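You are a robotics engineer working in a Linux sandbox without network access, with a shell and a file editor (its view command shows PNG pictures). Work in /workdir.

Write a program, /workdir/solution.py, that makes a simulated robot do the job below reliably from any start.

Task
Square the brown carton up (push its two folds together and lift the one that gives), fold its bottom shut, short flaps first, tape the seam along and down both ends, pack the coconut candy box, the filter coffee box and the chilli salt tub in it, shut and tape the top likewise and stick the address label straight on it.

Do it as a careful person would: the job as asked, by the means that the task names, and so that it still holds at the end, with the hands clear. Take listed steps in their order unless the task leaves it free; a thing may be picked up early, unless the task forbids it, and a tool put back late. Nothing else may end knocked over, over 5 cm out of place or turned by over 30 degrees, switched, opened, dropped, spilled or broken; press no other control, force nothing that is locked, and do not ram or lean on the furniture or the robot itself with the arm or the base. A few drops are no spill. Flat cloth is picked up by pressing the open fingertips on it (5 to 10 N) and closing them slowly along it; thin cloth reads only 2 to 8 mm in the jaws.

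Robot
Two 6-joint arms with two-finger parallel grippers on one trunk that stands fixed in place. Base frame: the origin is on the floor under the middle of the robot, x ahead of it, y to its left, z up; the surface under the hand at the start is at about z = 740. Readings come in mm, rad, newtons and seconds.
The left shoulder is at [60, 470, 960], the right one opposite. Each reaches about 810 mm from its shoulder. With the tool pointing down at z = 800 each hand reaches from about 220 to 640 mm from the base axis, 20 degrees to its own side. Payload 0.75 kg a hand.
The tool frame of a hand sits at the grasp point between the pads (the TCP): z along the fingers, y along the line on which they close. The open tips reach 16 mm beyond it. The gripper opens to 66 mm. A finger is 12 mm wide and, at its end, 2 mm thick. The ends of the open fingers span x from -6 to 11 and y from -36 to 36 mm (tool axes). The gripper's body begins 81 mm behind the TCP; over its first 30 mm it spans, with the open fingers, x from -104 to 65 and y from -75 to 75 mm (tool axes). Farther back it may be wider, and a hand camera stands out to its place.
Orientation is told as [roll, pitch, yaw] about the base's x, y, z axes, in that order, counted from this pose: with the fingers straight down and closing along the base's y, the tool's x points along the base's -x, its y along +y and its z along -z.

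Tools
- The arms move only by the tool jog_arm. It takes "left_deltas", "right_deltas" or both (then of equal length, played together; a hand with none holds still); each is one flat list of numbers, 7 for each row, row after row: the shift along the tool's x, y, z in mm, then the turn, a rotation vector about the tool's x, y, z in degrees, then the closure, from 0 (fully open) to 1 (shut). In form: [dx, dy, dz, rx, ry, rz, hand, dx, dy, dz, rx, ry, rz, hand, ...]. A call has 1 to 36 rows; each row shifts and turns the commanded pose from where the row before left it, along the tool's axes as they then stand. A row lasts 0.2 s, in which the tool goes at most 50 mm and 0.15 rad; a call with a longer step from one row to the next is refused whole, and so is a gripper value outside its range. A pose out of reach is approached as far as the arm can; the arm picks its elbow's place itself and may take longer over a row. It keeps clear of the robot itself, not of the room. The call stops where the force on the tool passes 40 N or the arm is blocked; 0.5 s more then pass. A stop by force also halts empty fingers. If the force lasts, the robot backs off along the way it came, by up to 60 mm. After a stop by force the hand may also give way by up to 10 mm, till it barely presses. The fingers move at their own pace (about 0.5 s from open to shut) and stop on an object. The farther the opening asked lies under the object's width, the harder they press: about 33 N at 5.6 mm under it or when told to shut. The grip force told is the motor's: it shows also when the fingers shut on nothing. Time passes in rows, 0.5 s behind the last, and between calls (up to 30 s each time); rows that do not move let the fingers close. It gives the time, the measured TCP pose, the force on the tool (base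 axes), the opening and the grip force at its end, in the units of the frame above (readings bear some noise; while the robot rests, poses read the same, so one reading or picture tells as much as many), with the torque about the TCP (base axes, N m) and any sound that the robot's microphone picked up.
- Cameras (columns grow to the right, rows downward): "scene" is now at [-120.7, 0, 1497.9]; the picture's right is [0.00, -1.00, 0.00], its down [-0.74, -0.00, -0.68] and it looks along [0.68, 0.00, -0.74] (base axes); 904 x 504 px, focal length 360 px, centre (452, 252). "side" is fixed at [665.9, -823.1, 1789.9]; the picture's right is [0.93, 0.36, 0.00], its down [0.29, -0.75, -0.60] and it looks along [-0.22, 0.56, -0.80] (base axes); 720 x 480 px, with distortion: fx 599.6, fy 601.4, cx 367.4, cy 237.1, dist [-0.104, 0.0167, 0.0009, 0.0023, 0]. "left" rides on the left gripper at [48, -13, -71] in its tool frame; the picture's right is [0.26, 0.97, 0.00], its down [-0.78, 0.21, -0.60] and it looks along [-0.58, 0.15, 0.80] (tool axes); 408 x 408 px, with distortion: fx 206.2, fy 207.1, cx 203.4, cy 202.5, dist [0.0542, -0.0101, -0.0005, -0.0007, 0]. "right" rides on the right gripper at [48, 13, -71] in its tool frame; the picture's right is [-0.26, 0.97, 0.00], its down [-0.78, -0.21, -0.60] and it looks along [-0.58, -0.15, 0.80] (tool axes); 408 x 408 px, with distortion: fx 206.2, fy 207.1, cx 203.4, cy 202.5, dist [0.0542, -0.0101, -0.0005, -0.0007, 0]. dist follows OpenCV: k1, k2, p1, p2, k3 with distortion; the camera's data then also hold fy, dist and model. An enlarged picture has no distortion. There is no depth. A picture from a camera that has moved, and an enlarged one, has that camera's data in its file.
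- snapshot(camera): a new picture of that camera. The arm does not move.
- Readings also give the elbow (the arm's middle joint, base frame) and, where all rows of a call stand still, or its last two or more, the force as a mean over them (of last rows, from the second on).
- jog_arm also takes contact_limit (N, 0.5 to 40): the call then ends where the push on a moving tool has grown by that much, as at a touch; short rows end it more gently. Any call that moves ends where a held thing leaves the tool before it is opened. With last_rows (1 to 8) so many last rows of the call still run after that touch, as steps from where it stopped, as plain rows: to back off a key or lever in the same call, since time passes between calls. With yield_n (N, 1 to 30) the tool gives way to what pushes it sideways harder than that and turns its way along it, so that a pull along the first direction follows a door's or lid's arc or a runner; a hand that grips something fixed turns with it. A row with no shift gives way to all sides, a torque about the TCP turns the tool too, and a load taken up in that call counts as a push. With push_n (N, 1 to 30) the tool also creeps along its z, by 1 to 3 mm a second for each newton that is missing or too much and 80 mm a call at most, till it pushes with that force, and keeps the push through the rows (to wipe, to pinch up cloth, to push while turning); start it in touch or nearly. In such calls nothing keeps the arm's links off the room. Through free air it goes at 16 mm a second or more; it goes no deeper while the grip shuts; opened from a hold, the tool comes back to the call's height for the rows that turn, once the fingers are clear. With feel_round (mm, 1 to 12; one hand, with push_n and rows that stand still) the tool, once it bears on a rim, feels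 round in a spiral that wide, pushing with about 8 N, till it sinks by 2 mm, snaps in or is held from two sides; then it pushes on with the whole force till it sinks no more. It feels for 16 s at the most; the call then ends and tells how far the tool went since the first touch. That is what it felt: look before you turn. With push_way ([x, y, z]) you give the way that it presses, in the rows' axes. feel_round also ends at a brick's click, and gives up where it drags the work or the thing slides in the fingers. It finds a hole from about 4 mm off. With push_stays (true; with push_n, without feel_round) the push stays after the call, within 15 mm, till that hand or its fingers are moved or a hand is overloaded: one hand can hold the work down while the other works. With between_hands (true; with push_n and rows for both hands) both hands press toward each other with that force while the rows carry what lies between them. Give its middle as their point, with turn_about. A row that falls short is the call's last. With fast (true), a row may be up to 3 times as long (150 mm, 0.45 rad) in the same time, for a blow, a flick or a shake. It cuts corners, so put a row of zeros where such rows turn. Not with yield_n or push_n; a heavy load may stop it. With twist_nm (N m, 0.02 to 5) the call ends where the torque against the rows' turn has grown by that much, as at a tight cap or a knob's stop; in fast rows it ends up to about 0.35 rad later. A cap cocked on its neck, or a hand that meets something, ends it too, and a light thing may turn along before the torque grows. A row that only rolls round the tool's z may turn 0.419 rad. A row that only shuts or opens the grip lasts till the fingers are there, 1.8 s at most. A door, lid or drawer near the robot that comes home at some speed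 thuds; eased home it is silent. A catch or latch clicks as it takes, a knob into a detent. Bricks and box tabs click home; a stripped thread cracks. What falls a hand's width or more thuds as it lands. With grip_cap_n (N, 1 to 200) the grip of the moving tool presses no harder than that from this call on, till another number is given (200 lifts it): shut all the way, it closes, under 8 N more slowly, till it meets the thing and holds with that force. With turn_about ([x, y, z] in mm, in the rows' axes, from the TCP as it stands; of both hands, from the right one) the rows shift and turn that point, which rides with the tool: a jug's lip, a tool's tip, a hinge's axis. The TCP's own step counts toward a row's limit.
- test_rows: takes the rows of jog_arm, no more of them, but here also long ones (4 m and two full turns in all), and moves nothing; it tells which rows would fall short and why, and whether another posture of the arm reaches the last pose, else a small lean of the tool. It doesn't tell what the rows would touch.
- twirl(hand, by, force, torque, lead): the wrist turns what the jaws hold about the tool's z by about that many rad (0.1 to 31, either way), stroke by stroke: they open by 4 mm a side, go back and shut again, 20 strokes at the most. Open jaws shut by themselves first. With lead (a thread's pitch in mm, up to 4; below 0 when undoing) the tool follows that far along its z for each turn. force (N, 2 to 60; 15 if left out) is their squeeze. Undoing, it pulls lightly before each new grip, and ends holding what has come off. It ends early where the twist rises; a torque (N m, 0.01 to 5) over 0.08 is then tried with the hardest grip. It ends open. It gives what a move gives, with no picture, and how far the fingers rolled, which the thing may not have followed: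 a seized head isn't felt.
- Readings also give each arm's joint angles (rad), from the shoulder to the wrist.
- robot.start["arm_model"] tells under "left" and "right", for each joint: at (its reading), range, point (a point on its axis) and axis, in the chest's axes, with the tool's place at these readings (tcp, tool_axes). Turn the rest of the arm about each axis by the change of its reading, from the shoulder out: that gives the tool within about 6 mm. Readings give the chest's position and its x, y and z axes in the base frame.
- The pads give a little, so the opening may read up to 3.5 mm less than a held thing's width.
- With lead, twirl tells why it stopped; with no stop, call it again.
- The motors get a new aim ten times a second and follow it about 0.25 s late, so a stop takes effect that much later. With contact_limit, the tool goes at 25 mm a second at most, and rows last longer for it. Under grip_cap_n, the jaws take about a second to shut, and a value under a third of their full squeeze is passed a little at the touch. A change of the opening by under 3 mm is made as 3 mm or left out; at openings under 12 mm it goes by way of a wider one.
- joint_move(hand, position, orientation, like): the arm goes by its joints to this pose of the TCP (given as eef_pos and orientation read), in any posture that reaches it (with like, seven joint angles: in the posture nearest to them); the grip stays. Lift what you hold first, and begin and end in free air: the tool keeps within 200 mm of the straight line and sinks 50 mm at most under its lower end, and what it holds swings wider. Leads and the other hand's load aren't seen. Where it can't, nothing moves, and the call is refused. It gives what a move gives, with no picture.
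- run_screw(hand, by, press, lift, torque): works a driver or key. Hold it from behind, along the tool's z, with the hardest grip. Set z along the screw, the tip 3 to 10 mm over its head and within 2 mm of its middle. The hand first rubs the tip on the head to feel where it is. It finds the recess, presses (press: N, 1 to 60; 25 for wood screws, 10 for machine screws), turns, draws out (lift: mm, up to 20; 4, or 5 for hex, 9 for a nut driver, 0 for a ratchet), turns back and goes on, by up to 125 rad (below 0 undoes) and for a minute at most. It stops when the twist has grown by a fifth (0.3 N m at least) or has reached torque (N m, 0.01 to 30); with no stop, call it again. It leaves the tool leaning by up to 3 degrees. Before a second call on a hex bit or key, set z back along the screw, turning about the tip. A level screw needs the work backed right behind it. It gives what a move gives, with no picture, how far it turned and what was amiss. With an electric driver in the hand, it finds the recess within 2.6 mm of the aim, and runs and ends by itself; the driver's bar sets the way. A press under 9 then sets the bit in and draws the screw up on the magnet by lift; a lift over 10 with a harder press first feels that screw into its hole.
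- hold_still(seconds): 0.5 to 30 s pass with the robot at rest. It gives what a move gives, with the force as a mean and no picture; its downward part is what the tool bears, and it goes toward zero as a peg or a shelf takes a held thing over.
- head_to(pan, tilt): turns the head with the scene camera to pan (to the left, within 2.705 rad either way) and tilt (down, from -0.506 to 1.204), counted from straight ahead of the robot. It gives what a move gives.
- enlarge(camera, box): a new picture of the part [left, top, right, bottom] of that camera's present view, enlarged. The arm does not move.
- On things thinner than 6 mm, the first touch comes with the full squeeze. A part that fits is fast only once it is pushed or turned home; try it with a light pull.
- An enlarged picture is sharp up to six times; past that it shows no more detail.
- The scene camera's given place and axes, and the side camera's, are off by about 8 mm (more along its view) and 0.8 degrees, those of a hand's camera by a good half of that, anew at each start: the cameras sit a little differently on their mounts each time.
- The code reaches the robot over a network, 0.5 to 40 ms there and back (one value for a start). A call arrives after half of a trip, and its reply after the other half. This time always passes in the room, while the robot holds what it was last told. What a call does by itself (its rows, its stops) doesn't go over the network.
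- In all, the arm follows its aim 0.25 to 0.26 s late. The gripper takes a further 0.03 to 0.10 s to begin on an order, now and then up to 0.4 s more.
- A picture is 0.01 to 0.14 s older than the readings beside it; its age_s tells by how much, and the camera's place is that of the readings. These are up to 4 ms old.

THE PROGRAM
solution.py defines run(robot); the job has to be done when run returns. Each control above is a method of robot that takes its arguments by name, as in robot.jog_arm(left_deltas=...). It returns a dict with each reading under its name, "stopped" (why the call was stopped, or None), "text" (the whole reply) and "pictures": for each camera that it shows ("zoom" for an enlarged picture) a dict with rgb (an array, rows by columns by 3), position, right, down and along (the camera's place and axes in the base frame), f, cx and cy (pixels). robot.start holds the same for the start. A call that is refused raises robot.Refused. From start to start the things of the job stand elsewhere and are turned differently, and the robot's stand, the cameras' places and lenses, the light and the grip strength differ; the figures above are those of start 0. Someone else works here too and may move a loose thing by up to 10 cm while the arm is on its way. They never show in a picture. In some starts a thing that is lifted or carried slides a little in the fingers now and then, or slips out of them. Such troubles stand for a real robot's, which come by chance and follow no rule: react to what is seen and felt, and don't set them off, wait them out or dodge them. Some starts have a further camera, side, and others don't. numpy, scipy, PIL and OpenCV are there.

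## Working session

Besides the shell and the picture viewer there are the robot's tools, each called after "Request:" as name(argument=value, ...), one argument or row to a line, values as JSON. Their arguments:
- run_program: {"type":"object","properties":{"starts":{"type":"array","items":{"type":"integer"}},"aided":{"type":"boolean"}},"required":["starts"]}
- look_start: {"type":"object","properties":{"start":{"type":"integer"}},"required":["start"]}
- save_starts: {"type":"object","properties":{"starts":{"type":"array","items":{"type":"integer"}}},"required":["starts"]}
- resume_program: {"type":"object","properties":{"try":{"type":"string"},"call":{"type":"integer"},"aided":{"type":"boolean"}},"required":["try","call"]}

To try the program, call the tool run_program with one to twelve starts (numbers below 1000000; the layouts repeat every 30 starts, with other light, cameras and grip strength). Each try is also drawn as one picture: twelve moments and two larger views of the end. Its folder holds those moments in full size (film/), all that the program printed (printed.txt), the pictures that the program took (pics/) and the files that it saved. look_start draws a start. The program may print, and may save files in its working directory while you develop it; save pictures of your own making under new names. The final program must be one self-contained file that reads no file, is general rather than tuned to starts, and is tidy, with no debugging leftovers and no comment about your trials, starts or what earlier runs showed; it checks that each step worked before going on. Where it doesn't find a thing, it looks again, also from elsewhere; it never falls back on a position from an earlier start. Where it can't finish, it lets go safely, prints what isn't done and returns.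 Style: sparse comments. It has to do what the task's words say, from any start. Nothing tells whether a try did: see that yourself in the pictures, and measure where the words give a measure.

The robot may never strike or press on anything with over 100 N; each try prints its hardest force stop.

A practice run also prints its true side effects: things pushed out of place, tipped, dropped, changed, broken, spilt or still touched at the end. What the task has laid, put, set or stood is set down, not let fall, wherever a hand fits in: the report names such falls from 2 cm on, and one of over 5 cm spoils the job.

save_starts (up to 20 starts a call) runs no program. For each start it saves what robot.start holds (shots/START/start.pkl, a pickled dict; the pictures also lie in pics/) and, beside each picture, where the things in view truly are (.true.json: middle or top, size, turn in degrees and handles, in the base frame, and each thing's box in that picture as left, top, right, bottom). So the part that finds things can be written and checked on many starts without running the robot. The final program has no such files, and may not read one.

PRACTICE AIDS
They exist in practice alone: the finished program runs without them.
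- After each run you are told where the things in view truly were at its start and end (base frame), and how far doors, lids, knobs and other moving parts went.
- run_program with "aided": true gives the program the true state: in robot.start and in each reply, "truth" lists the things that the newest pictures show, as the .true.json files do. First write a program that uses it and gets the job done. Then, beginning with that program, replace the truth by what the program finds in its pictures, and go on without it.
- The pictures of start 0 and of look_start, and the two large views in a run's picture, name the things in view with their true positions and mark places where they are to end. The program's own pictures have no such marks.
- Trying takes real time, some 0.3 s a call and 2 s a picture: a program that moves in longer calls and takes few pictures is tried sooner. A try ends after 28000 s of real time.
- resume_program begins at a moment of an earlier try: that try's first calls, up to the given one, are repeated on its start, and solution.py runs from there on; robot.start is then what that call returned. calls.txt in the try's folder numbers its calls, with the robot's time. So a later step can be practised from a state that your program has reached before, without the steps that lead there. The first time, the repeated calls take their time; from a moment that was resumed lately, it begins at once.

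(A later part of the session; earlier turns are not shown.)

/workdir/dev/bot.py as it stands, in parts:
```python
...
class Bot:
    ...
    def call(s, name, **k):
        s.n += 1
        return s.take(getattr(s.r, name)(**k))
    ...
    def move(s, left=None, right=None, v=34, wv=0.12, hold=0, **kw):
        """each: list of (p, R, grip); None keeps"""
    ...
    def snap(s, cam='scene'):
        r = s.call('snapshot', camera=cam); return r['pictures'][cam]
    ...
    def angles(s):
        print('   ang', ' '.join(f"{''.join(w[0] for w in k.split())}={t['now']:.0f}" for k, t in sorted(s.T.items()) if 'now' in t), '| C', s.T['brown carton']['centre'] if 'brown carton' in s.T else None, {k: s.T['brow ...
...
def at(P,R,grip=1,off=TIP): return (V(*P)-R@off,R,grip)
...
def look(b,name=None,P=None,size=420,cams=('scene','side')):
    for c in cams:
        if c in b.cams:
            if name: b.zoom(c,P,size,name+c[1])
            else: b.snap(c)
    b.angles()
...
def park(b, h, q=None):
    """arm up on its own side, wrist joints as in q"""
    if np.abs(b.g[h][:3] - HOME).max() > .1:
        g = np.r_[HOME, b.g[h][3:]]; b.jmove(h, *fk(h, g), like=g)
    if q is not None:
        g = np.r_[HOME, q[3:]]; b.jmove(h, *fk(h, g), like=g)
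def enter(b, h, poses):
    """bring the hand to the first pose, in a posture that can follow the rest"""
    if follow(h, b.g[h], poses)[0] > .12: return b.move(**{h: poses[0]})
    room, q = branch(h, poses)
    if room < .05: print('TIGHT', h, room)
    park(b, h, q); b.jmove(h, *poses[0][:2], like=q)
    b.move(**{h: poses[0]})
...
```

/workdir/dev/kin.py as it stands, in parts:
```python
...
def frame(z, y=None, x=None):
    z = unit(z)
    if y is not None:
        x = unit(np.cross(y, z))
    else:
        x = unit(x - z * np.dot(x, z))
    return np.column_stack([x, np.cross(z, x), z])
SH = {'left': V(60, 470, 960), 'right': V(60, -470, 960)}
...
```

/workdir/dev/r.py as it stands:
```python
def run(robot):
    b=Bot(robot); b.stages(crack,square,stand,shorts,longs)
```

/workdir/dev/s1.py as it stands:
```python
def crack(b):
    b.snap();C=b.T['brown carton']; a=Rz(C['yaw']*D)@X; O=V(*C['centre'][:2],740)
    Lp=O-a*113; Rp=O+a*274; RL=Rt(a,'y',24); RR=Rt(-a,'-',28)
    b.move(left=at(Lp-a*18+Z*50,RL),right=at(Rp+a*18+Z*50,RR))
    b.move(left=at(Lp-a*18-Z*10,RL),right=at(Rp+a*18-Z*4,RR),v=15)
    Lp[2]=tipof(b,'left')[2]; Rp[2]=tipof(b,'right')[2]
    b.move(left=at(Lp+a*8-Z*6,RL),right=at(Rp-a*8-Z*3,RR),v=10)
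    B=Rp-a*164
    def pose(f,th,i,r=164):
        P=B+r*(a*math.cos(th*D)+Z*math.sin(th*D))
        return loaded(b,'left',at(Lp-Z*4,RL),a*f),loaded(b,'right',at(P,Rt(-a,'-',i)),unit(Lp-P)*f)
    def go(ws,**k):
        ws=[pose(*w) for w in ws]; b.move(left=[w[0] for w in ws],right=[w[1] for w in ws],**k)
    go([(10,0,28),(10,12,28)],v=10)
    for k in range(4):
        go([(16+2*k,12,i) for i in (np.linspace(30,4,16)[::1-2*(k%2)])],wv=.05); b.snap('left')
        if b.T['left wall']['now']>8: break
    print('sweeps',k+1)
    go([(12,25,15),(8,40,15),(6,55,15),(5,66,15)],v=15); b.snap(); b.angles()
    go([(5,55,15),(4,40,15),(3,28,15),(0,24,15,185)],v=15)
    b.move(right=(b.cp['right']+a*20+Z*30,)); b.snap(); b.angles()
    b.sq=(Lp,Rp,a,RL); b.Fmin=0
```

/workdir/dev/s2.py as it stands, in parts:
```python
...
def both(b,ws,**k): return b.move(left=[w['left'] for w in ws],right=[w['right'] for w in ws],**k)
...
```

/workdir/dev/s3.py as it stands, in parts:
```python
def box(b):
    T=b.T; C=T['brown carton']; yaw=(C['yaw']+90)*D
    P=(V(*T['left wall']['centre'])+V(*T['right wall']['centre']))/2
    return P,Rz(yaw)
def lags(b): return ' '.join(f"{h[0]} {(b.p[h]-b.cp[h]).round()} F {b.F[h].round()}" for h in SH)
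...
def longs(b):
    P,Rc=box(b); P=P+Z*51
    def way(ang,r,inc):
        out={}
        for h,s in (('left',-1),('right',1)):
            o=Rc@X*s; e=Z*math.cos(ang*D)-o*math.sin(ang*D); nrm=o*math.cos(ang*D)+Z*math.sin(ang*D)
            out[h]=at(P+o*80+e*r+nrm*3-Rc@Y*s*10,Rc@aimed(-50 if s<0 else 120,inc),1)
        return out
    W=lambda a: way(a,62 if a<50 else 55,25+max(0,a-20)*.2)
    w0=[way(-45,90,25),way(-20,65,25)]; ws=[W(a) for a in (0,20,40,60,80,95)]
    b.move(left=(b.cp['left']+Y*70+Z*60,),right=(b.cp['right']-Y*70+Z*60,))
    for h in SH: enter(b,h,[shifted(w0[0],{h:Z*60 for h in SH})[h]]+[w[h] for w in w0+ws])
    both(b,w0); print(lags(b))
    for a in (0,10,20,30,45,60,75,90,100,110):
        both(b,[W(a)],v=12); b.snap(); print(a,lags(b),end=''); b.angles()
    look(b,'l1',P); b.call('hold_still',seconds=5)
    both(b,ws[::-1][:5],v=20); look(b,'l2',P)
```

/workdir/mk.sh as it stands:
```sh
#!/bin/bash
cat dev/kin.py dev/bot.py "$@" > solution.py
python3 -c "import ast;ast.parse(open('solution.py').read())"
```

Request:
resume_program(
  try="runs/034_start16",
  call=93,
  aided=true,
)

```text
start 16: the program ran to its end; ended at 185 s after 34 calls; force stops 3, the hardest at 52 N; side effects: parcel back bottom is still touched; parcel front bottom is still touched; picture: runs/036_start16/film.png
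truly, at the start (base frame, mm): brown carton middle [450.0, -120.0, 742.0], turned -90.0 degrees; coconut candy box middle [414.0, 209.0, 757.0], turned 0.0 degrees; brown carton inside top [405.0, -120.0, 823.0], turned -90.0 degrees; filter coffee box middle [431.0, 281.0, 760.0], turned 179.0 degrees; chilli salt tub middle [314.0, 302.0, 763.0], turned 32.0 degrees; address label middle [555.0, 160.0, 815.0], turned -90.0 degrees; brown carton left bottom flap middle [363.0, -90.0, 748.0], turned to 0.0 degrees (shut 90.0, open 0.0); brown carton front bottom flap middle [359.0, -120.0, 742.0], turned to 0.0 degrees (shut 90.0, open 0.0); brown carton left wall middle [450.0, -90.0, 748.0], turned to 2.0 degrees (shut 90.0, open 0.0); brown carton back bottom flap middle [359.0, -280.0, 751.0], turned to 0.0 degrees (shut 90.0, open 0.0); brown carton left top flap middle [537.0, -90.0, 748.0], turned to 0.0 degrees (shut 90.0, open 0.0); brown carton back wall middle [450.0, -280.0, 751.0], turned to 178.0 degrees (shut 90.0, open 0.0); brown carton right bottom flap middle [363.0, -310.0, 745.0], turned to -0.0 degrees (shut 90.0, open 0.0); brown carton front top flap middle [541.0, -120.0, 742.0], turned to 0.0 degrees (shut 90.0, open 0.0); label feeder middle [581.0, 160.0, 777.0], turned -90.0 degrees; brown carton right wall middle [450.0, -310.0, 745.0], turned to 2.0 degrees (shut 90.0, open 0.0)
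truly, at the end (base frame, mm): brown carton middle [253.0, -159.0, 871.0], turned -91.0 degrees; coconut candy box middle [414.0, 209.0, 757.0], turned 0.0 degrees; brown carton inside top [334.0, -161.0, 916.0], turned -91.0 degrees; filter coffee box middle [431.0, 281.0, 760.0], turned 179.0 degrees; chilli salt tub middle [314.0, 302.0, 763.0], turned 32.0 degrees; address label middle [555.0, 160.0, 815.0], turned -90.0 degrees; brown carton front bottom flap middle [254.0, -159.0, 962.0], turned to 2.5 degrees (shut 90.0, open 0.0); brown carton back bottom flap middle [412.0, -165.0, 963.0], turned to 4.9 degrees (shut 90.0, open 0.0); brown carton back wall middle [416.0, -165.0, 872.0], turned to 90.9 degrees (shut 90.0, open 0.0); brown carton right bottom flap middle [333.0, -236.0, 932.0], turned to 69.5 degrees (shut 90.0, open 0.0); brown carton left bottom flap middle [336.0, -82.0, 943.0], turned to 51.9 degrees (shut 90.0, open 0.0); brown carton right wall middle [332.0, -274.0, 871.0], turned to 89.1 degrees (shut 90.0, open 0.0); brown carton left wall middle [338.0, -50.0, 871.0], turned to 89.1 degrees (shut 90.0, open 0.0); brown carton back top flap middle [417.0, -165.0, 780.0], turned to -0.1 degrees (shut 90.0, open 0.0); brown carton front top flap middle [259.0, -159.0, 780.0], turned to 7.8 degrees (shut 90.0, open 0.0); brown carton right top flap middle [332.0, -273.0, 784.0], turned to 0.7 degrees (shut 90.0, open 0.0)
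truly, parts that move: brown carton left bottom flap turns from 90 (shut) to 0 (open) degrees: 0 at the start, 0 to 52.5 on the way, 51.9 at the end; brown carton front bottom flap turns from 90 (shut) to 0 (open) degrees: 0 at the start, -1.5 to 5.1 on the way, 2.5 at the end; brown carton left wall turns from 90 (shut) to 0 (open) degrees: 2 at the start, 2 to 91.6 on the way, 89.1 at the end; brown carton back bottom flap turns from 90 (shut) to 0 (open) degrees: 0 at the start, -0.6 to 4.9 on the way, 4.9 at the end; brown carton left top flap turns from 90 (shut) to 0 (open) degrees: 0 at the start, 0 to 0 on the way, 0 at the end; brown carton back wall turns from 90 (shut) to 0 (open) degrees: 178 at the start, 88.4 to 178 on the way, 90.9 at the end; brown carton right bottom flap turns from 90 (shut) to 0 (open) degrees: -0 at the start, -0 to 69.7 on the way, 69.5 at the end; brown carton front top flap turns from 90 (shut) to 0 (open) degrees: 0 at the start, 0 to 9.4 on the way, 7.8 at the end
f=70 rtf=-0 rw=91 | C [260.0, -151.0, 872.0] {'yaw': -93.0, 'tilt': 90}
30 l [-50. -17.   0.] F [-15.  15.   5.] r [ 22. -18.   4.] F [23. -3.  2.]   ang bbf=3 btf=1 bw=89 fbf=5 ftf=4 lbf=52 ltf=-0 lw=91 rbf=70 rtf=-0 rw=91 | C [256.0, -152.0, 871.0] {'yaw': -94.0, 'tilt': 90}
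45 l [-68. -25.   5.] F [-18.  15.   5.] r [ 32. -25.  12.] F [26. -4.  7.]   ang bbf=3 btf=-0 bw=89 fbf=5 ftf=4 lbf=52 ltf=-0 lw=91 rbf=70 rtf=-0 rw=91 | C [253.0, -153.0, 871.0] {'yaw': -95.0, 'tilt': 89}
60 l [-73. -28.  20.] F [-20.  20.  11.] r [ 38. -29.  24.] F [25. -7. 16.]   ang bbf=3 btf=1 bw=89 fbf=5 ftf=3 lbf=52 ltf=-0 lw=91 rbf=70 rtf=-0 rw=91 | C [253.0, -156.0, 871.0] {'yaw': -95.0, 'tilt': 89}
STOPPED 113 stopped in row 2 (left hand): the arm was blocked; the commanded pose is now the measured one
75 l [0. 0. 0.] F [ 2. -5. -0.] r [0. 0. 0.] F [-1.  0. -1.]   ang bbf=3 btf=2 bw=89 fbf=5 ftf=1 lbf=52 ltf=-0 lw=91 rbf=70 rtf=1 rw=91 | C [253.0, -159.0, 871.0] {'yaw': -95.0, 'tilt': 89}
STOPPED 115 stopped in row 9 (right hand): the force on the tool passed its limit at 47 N (the readings are from after the stop); the commanded pose is now the measured one
90 l [0. 0. 0.] F [ 2. -7.  2.] r [0. 0. 0.] F [-2.  0. -1.]   ang bbf=3 btf=1 bw=89 fbf=5 ftf=2 lbf=52 ltf=-0 lw=91 rbf=70 rtf=1 rw=91 | C [253.0, -157.0, 871.0] {'yaw': -95.0, 'tilt': 89}
STOPPED 117 stopped in row 9 (right hand): the force on the tool passed its limit at 45 N (the readings are from after the stop); the commanded pose is now the measured one
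100 l [0. 0. 0.] F [ 2. -7.  2.] r [0. 0. 0.] F [-1. -0.  0.]   ang bbf=3 btf=0 bw=89 fbf=5 ftf=1 lbf=52 ltf=-0 lw=91 rbf=70 rtf=1 rw=91 | C [253.0, -155.0, 871.0] {'yaw': -95.0, 'tilt': 89}
STOPPED 119 stopped in row 9 (right hand): the force on the tool passed its limit at 52 N (the readings are from after the stop); the commanded pose is now the measured one
110 l [0. 0. 0.] F [ 1. -7.  2.] r [0. 0. 0.] F [-0.  0.  1.]   ang bbf=3 btf=0 bw=89 fbf=5 ftf=2 lbf=52 ltf=-0 lw=91 rbf=70 rtf=1 rw=91 | C [254.0, -155.0, 871.0] {'yaw': -95.0, 'tilt': 89}
   ang bbf=3 btf=0 bw=89 fbf=5 ftf=2 lbf=52 ltf=-0 lw=91 rbf=70 rtf=1 rw=91 | C [254.0, -155.0, 871.0] {'yaw': -95.0, 'tilt': 89}
STOPPED 124 stopped in row 7 (left hand): the arm was blocked (hand on something outside); the commanded pose is now the measured one
   ang bbf=5 btf=-0 bw=91 fbf=2 ftf=9 lbf=52 ltf=0 lw=89 rbf=70 rtf=1 rw=89 | C [254.0, -154.0, 871.0] {'yaw': -93.0, 'tilt': 90}
MARK longs call 127 t 185.3
```

```bash
cd /workdir
cat >> dev/s3.py <<'EOF'
def pinch_way(P,Rc,s,flip=1):
    o=Rc@Y*s; H=P+Z*47+o*111
    def w(lean,down,gap,inw):
        R=frame(-o*math.sin(lean*D)-Z*math.cos(lean*D),x=-Rc@X*flip)
        return at(H-o*inw-Z*down,R,1-gap/66)
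    return [w(5,-95,66,25),w(5,-45,66,25),w(5,0,66,22),w(15,20,66,20),w(20,32,60,16)],w
def crease(b):
    b.move(left=(b.cp['left']+Y*70+Z*60,),right=(b.cp['right']-Y*40+Z*90,)); park(b,'left')
    for s,n in ((-1,'right'),(1,'left')):
        b.snap(); P,Rc=box(b); ws,w=pinch_way(P,Rc,s,-1)
        enter(b,'right',ws); b.move(right=ws[1:3],v=15); b.snap(); b.angles()
        b.move(right=ws[3:],v=10); b.snap(); print(lags(b),end=''); b.angles()
        for gap in (40,20,0):
            b.move(right=w(20,32,gap,12),hold=3); b.snap(); print(gap,b.w['right'],lags(b),end=''); b.angles()
        look(b,'p'+n,P+Z*80); b.call('hold_still',seconds=4)
        b.move(right=w(20,32,66,16),hold=2); b.move(right=ws[::-1][1:],v=20); b.snap(); b.angles()
EOF
sed -i 's/shorts,longs)/shorts,crease)/' dev/r.py; ./mk.sh dev/s1.py dev/s2.py dev/s3.py dev/r.py
```

```text
(no output)
```

Request:
resume_program(
  try="runs/034_start16",
  call=93,
  aided=true,
)

```text
start 16: the program ran to its end; ended at 204 s after 42 calls; force stops 0; side effects: none; picture: runs/037_start16/film.png
truly, at the start (base frame, mm): brown carton middle [450.0, -120.0, 742.0], turned -90.0 degrees; coconut candy box middle [414.0, 209.0, 757.0], turned 0.0 degrees; brown carton inside top [405.0, -120.0, 823.0], turned -90.0 degrees; filter coffee box middle [431.0, 281.0, 760.0], turned 179.0 degrees; chilli salt tub middle [314.0, 302.0, 763.0], turned 32.0 degrees; address label middle [555.0, 160.0, 815.0], turned -90.0 degrees; brown carton left bottom flap middle [363.0, -90.0, 748.0], turned to 0.0 degrees (shut 90.0, open 0.0); brown carton front bottom flap middle [359.0, -120.0, 742.0], turned to 0.0 degrees (shut 90.0, open 0.0); brown carton left wall middle [450.0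, -90.0, 748.0], turned to 2.0 degrees (shut 90.0, open 0.0); brown carton back bottom flap middle [359.0, -280.0, 751.0], turned to 0.0 degrees (shut 90.0, open 0.0); brown carton left top flap middle [537.0, -90.0, 748.0], turned to 0.0 degrees (shut 90.0, open 0.0); brown carton back wall middle [450.0, -280.0, 751.0], turned to 178.0 degrees (shut 90.0, open 0.0); brown carton right bottom flap middle [363.0, -310.0, 745.0], turned to -0.0 degrees (shut 90.0, open 0.0); brown carton front top flap middle [541.0, -120.0, 742.0], turned to 0.0 degrees (shut 90.0, open 0.0); label feeder middle [581.0, 160.0, 777.0], turned -90.0 degrees; brown carton right wall middle [450.0, -310.0, 745.0], turned to 2.0 degrees (shut 90.0, open 0.0)
truly, at the end (base frame, mm): brown carton middle [265.0, -141.0, 871.0], turned -89.0 degrees; coconut candy box middle [414.0, 209.0, 757.0], turned 0.0 degrees; brown carton inside top [347.0, -140.0, 916.0], turned -89.0 degrees; filter coffee box middle [431.0, 281.0, 760.0], turned 179.0 degrees; chilli salt tub middle [314.0, 302.0, 763.0], turned 32.0 degrees; address label middle [555.0, 160.0, 815.0], turned -90.0 degrees; brown carton left bottom flap middle [345.0, -71.0, 908.0], turned to 104.9 degrees (shut 90.0, open 0.0); brown carton front bottom flap middle [265.0, -141.0, 963.0], turned to -1.0 degrees (shut 90.0, open 0.0); brown carton back bottom flap middle [429.0, -146.0, 963.0], turned to -0.6 degrees (shut 90.0, open 0.0); brown carton left wall middle [346.0, -32.0, 871.0], turned to 87.5 degrees (shut 90.0, open 0.0); brown carton back wall middle [429.0, -146.0, 871.0], turned to 92.5 degrees (shut 90.0, open 0.0); brown carton right bottom flap middle [349.0, -216.0, 908.0], turned to 103.9 degrees (shut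 90.0, open 0.0); brown carton left top flap middle [346.0, -32.0, 784.0], turned to -0.0 degrees (shut 90.0, open 0.0); brown carton right wall middle [348.0, -256.0, 871.0], turned to 87.5 degrees (shut 90.0, open 0.0); brown carton front top flap middle [266.0, -141.0, 780.0], turned to 1.4 degrees (shut 90.0, open 0.0); brown carton back top flap middle [428.0, -146.0, 780.0], turned to 0.9 degrees (shut 90.0, open 0.0)
truly, parts that move: brown carton left bottom flap turns from 90 (shut) to 0 (open) degrees: 0 at the start, 0 to 172 on the way, 104.9 at the end; brown carton front bottom flap turns from 90 (shut) to 0 (open) degrees: 0 at the start, -1.5 to 0 on the way, -1 at the end; brown carton left wall turns from 90 (shut) to 0 (open) degrees: 2 at the start, 2 to 91.6 on the way, 87.5 at the end; brown carton back bottom flap turns from 90 (shut) to 0 (open) degrees: 0 at the start, -0.6 to 0 on the way, -0.6 at the end; brown carton left top flap turns from 90 (shut) to 0 (open) degrees: 0 at the start, 0 to 0 on the way, -0 at the end; brown carton back wall turns from 90 (shut) to 0 (open) degrees: 178 at the start, 88.4 to 178 on the way, 92.5 at the end; brown carton right bottom flap turns from 90 (shut) to 0 (open) degrees: -0 at the start, -0 to 172 on the way, 103.9 at the end; brown carton front top flap turns from 90 (shut) to 0 (open) degrees: 0 at the start, 0 to 1.4 on the way, 1.4 at the end
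f=90 rtf=-0 rw=92 | C [275.0, -139.0, 871.0] {'yaw': -96.0, 'tilt': 90}
l [  4.  -1. -14.] F [6. 1. 2.] r [2. 2. 3.] F [7. 5. 1.]   ang bbf=-1 btf=1 bw=88 fbf=-1 ftf=1 lbf=52 ltf=-0 lw=92 rbf=116 rtf=-0 rw=92 | C [272.0, -144.0, 871.0] {'yaw': -96.0, 'tilt': 90}
40 39.2 l [  4.  -1. -14.] F [5. 0. 1.] r [2. 2. 2.] F [7. 4. 1.]   ang bbf=-1 btf=1 bw=89 fbf=-1 ftf=1 lbf=52 ltf=-0 lw=91 rbf=131 rtf=-0 rw=91 | C [269.0, -141.0, 872.0] {'yaw': -95.0, 'tilt': 90}
20 20.7 l [  3.  -1. -14.] F [ 4. -0. -0.] r [-1. -1.  0.] F [2. 3. 1.]   ang bbf=-1 btf=1 bw=88 fbf=-1 ftf=1 lbf=52 ltf=-0 lw=92 rbf=154 rtf=-0 rw=92 | C [265.0, -137.0, 872.0] {'yaw': -94.0, 'tilt': 90}
0 8.1 l [  3.  -1. -13.] F [ 4. -2.  0.] r [-1. -2. -0.] F [ 2.  2. -0.]   ang bbf=-1 btf=1 bw=90 fbf=-1 ftf=1 lbf=52 ltf=-0 lw=90 rbf=172 rtf=-0 rw=90 | C [262.0, -132.0, 886.0] {'yaw': -92.0, 'tilt': 90}
   ang bbf=-1 btf=1 bw=90 fbf=-1 ftf=1 lbf=52 ltf=-0 lw=90 rbf=172 rtf=-0 rw=90 | C [262.0, -132.0, 886.0] {'yaw': -92.0, 'tilt': 90}
   ang bbf=-1 btf=1 bw=91 fbf=-1 ftf=1 lbf=52 ltf=0 lw=89 rbf=105 rtf=-0 rw=89 | C [261.0, -134.0, 871.0] {'yaw': -91.0, 'tilt': 90}
   ang bbf=-1 btf=1 bw=91 fbf=-1 ftf=1 lbf=85 ltf=0 lw=89 rbf=105 rtf=-0 rw=89 | C [261.0, -134.0, 871.0] {'yaw': -91.0, 'tilt': 90}
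l [  3.  -0. -13.] F [ 2. -1. -1.] r [ 4. -3.  1.] F [ -8. -19.   0.]   ang bbf=-1 btf=1 bw=91 fbf=-1 ftf=1 lbf=109 ltf=0 lw=89 rbf=105 rtf=-0 rw=89 | C [262.0, -125.0, 872.0] {'yaw': -92.0, 'tilt': 90}
STOPPED 123 stopped in row 4 (right hand): the held thing left the tool; the commanded pose is now the measured one
40 39.2 l [  3.  -0. -13.] F [2. 0. 1.] r [0. 0. 0.] F [10. 17.  5.]   ang bbf=-1 btf=1 bw=91 fbf=-1 ftf=1 lbf=125 ltf=0 lw=89 rbf=104 rtf=-0 rw=89 | C [260.0, -129.0, 872.0] {'yaw': -92.0, 'tilt': 90}
20 21.1 l [  3.  -0. -13.] F [ 0. -0. -0.] r [1. 1. 8.] F [ -7. -15.  -4.]   ang bbf=-1 btf=1 bw=92 fbf=-1 ftf=1 lbf=151 ltf=0 lw=88 rbf=104 rtf=-0 rw=88 | C [260.0, -134.0, 876.0] {'yaw': -91.0, 'tilt': 90}
0 7.4 l [  3.  -0. -13.] F [0. 0. 1.] r [1. 3. 6.] F [ 6. 11.  1.]   ang bbf=-1 btf=1 bw=92 fbf=-1 ftf=1 lbf=172 ltf=0 lw=88 rbf=104 rtf=-0 rw=88 | C [262.0, -141.0, 902.0] {'yaw': -89.0, 'tilt': 90}
   ang bbf=-1 btf=1 bw=92 fbf=-1 ftf=1 lbf=172 ltf=0 lw=88 rbf=104 rtf=-0 rw=88 | C [262.0, -141.0, 902.0] {'yaw': -89.0, 'tilt': 90}
   ang bbf=-1 btf=1 bw=92 fbf=-1 ftf=1 lbf=105 ltf=-0 lw=88 rbf=104 rtf=-0 rw=88 | C [265.0, -141.0, 871.0] {'yaw': -89.0, 'tilt': 90}
MARK crease call 135 t 203.8
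```

```bash
cd /workdir
sed -i 's/shorts,crease)/shorts,crease,longs)/' dev/r.py; python3 - <<'EOF'
s=open('dev/s3.py').read()
s=s.replace("    b.move(left=(b.cp['left']+Y*70+Z*60,),right=(b.cp['right']-Y*70+Z*60,))\n    for h in SH: enter(b,h,[shifted","    b.move(right=(b.cp['right']-Y*200+Z*30,))\n    for h in SH: enter(b,h,[shifted")
s=s.replace("for a in (0,10,20,30,45,60,75,90,100,110):\n        both(b,[W(a)],v=12); b.snap(); print(a,lags(b),end=''); b.angles()","for a in (10,30,50,70,85,95,105):\n        both(b,[W(a)],v=12); b.snap(); print(a,lags(b),end=''); b.angles()")
open('dev/s3.py','w').write(s)
EOF
./mk.sh dev/s1.py dev/s2.py dev/s3.py dev/r.py
```

```text
(no output)
```

Request:
resume_program(
  try="runs/037_start16",
  call=135,
  aided=true,
)

```text
start 16: the program ran to its end; ended at 233 s after 27 calls; force stops 0; side effects: none; picture: runs/038_start16/film.png
truly, at the start (base frame, mm): brown carton middle [450.0, -120.0, 742.0], turned -90.0 degrees; coconut candy box middle [414.0, 209.0, 757.0], turned 0.0 degrees; brown carton inside top [405.0, -120.0, 823.0], turned -90.0 degrees; filter coffee box middle [431.0, 281.0, 760.0], turned 179.0 degrees; chilli salt tub middle [314.0, 302.0, 763.0], turned 32.0 degrees; address label middle [555.0, 160.0, 815.0], turned -90.0 degrees; brown carton left bottom flap middle [363.0, -90.0, 748.0], turned to 0.0 degrees (shut 90.0, open 0.0); brown carton front bottom flap middle [359.0, -120.0, 742.0], turned to 0.0 degrees (shut 90.0, open 0.0); brown carton left wall middle [450.0, -90.0, 748.0], turned to 2.0 degrees (shut 90.0, open 0.0); brown carton back bottom flap middle [359.0, -280.0, 751.0], turned to 0.0 degrees (shut 90.0, open 0.0); brown carton left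 top flap middle [537.0, -90.0, 748.0], turned to 0.0 degrees (shut 90.0, open 0.0); brown carton back wall middle [450.0, -280.0, 751.0], turned to 178.0 degrees (shut 90.0, open 0.0); brown carton right bottom flap middle [363.0, -310.0, 745.0], turned to -0.0 degrees (shut 90.0, open 0.0); brown carton front top flap middle [541.0, -120.0, 742.0], turned to 0.0 degrees (shut 90.0, open 0.0); label feeder middle [581.0, 160.0, 777.0], turned -90.0 degrees; brown carton right wall middle [450.0, -310.0, 745.0], turned to 2.0 degrees (shut 90.0, open 0.0)
truly, at the end (base frame, mm): brown carton middle [254.0, -151.0, 867.0], turned -91.0 degrees; coconut candy box middle [414.0, 209.0, 757.0], turned 0.0 degrees; filter coffee box middle [431.0, 281.0, 760.0], turned 179.0 degrees; chilli salt tub middle [314.0, 302.0, 763.0], turned 32.0 degrees; address label middle [555.0, 160.0, 815.0], turned -90.0 degrees; brown carton back bottom flap middle [383.0, -154.0, 946.0], turned to 52.9 degrees (shut 90.0, open 0.0); brown carton front bottom flap middle [284.0, -152.0, 943.0], turned to 52.8 degrees (shut 90.0, open 0.0); brown carton left bottom flap middle [336.0, -80.0, 906.0], turned to 104.8 degrees (shut 90.0, open 0.0); brown carton back wall middle [417.0, -154.0, 871.0], turned to 89.8 degrees (shut 90.0, open 0.0); brown carton right bottom flap middle [333.0, -225.0, 906.0], turned to 103.9 degrees (shut 90.0, open 0.0); brown carton left wall middle [338.0, -41.0, 869.0], turned to 90.2 degrees (shut 90.0, open 0.0); brown carton right wall middle [333.0, -265.0, 869.0], turned to 90.2 degrees (shut 90.0, open 0.0); brown carton back top flap middle [418.0, -154.0, 780.0], turned to 1.7 degrees (shut 90.0, open 0.0); brown carton front top flap middle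 [255.0, -151.0, 776.0], turned to -0.7 degrees (shut 90.0, open 0.0); brown carton left top flap middle [340.0, -42.0, 782.0], turned to 1.1 degrees (shut 90.0, open 0.0); brown carton right top flap middle [335.0, -265.0, 782.0], turned to 0.3 degrees (shut 90.0, open 0.0)
truly, parts that move: brown carton left bottom flap turns from 90 (shut) to 0 (open) degrees: 0 at the start, 0 to 172 on the way, 104.8 at the end; brown carton front bottom flap turns from 90 (shut) to 0 (open) degrees: 0 at the start, -1.5 to 91.1 on the way, 52.8 at the end; brown carton left wall turns from 90 (shut) to 0 (open) degrees: 2 at the start, 2 to 91.8 on the way, 90.2 at the end; brown carton back bottom flap turns from 90 (shut) to 0 (open) degrees: 0 at the start, -0.6 to 91.1 on the way, 52.9 at the end; brown carton left top flap turns from 90 (shut) to 0 (open) degrees: 0 at the start, -1.8 to 1.1 on the way, 1.1 at the end; brown carton back wall turns from 90 (shut) to 0 (open) degrees: 178 at the start, 88.2 to 178 on the way, 89.8 at the end; brown carton right bottom flap turns from 90 (shut) to 0 (open) degrees: -0 at the start, -0 to 172 on the way, 103.9 at the end; brown carton front top flap turns from 90 (shut) to 0 (open) degrees: 0 at the start, -0.7 to 1.4 on the way, -0.7 at the end
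restored ../037_start16/state.pkl 135 ['crack', 'square', 'stand', 'shorts', 'crease']
l [ 3. -0. -0.] F [-1.  4.  4.] r [ 0.  0. 12.] F [15.  4. -2.]
10 l [-18.  -6.  -3.] F [-6. 11.  2.] r [ 5. -5. 10.] F [16.  4.  0.]   ang bbf=7 btf=1 bw=92 fbf=7 ftf=1 lbf=105 ltf=-0 lw=88 rbf=104 rtf=0 rw=88 | C [256.0, -147.0, 871.0] {'yaw': -89.0, 'tilt': 90}
30 l [-35. -12.  -3.] F [-10.  14.   1.] r [11. -8. 13.] F [17.  3.  1.]   ang bbf=15 btf=1 bw=89 fbf=15 ftf=0 lbf=105 ltf=-0 lw=91 rbf=104 rtf=0 rw=91 | C [252.0, -153.0, 867.0] {'yaw': -91.0, 'tilt': 89}
50 l [-33. -15.   9.] F [-9. 11.  4.] r [12. -7. 22.] F [14.  2.  6.]   ang bbf=29 btf=1 bw=88 fbf=30 ftf=0 lbf=105 ltf=-2 lw=92 rbf=104 rtf=0 rw=92 | C [252.0, -156.0, 867.0] {'yaw': -91.0, 'tilt': 89}
70 l [-25. -13.   9.] F [-7. 10.  4.] r [10. -5. 23.] F [10.  0.  7.]   ang bbf=52 btf=1 bw=89 fbf=56 ftf=0 lbf=105 ltf=-0 lw=91 rbf=104 rtf=0 rw=91 | C [252.0, -154.0, 867.0] {'yaw': -91.0, 'tilt': 89}
85 l [-20. -11.  10.] F [-7. 10.  5.] r [ 7. -3. 19.] F [9. 0. 5.]   ang bbf=76 btf=2 bw=90 fbf=72 ftf=-0 lbf=105 ltf=1 lw=90 rbf=104 rtf=0 rw=90 | C [253.0, -152.0, 867.0] {'yaw': -91.0, 'tilt': 89}
95 l [-12.  -9.  10.] F [-5. 10.  4.] r [ 4. -1. 21.] F [6. 2. 6.]   ang bbf=86 btf=2 bw=90 fbf=83 ftf=-1 lbf=105 ltf=1 lw=90 rbf=104 rtf=0 rw=90 | C [254.0, -152.0, 867.0] {'yaw': -91.0, 'tilt': 89}
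105 l [ 1. -4. 12.] F [-4. 11.  5.] r [ 1.  5. 26.] F [ 1.  0. 14.]   ang bbf=91 btf=2 bw=90 fbf=91 ftf=-1 lbf=105 ltf=1 lw=90 rbf=104 rtf=0 rw=90 | C [254.0, -152.0, 867.0] {'yaw': -91.0, 'tilt': 89}
   ang bbf=91 btf=2 bw=90 fbf=91 ftf=-1 lbf=105 ltf=1 lw=90 rbf=104 rtf=0 rw=90 | C [254.0, -152.0, 867.0] {'yaw': -91.0, 'tilt': 89}
   ang bbf=53 btf=2 bw=90 fbf=53 ftf=-1 lbf=105 ltf=1 lw=90 rbf=104 rtf=0 rw=90 | C [254.0, -151.0, 867.0] {'yaw': -91.0, 'tilt': 89}
MARK longs call 162 t 232.9
```

```bash
cd /workdir; ls; cat mk.sh; wc -l dev/*.py
```

```text
dev
fitk.py
fitlag.py
fitlag2.py
lay.py
mk.sh
mont.py
pics
runs
shots
solution.py
st.py
start0
t1.py
tab.py
v
#!/bin/bash
cat dev/kin.py dev/bot.py "$@" > solution.py
python3 -c "import ast;ast.parse(open('solution.py').read())"
  200 dev/bot.py
   20 dev/e1.py
   32 dev/e2.py
   24 dev/e3.py
   14 dev/e4.py
   17 dev/e5.py
   21 dev/e6.py
   29 dev/e7.py
   11 dev/e8.py
   88 dev/kin.py
    2 dev/r.py
   22 dev/s1.py
   55 dev/s2.py
   57 dev/s3.py
  592 total
```

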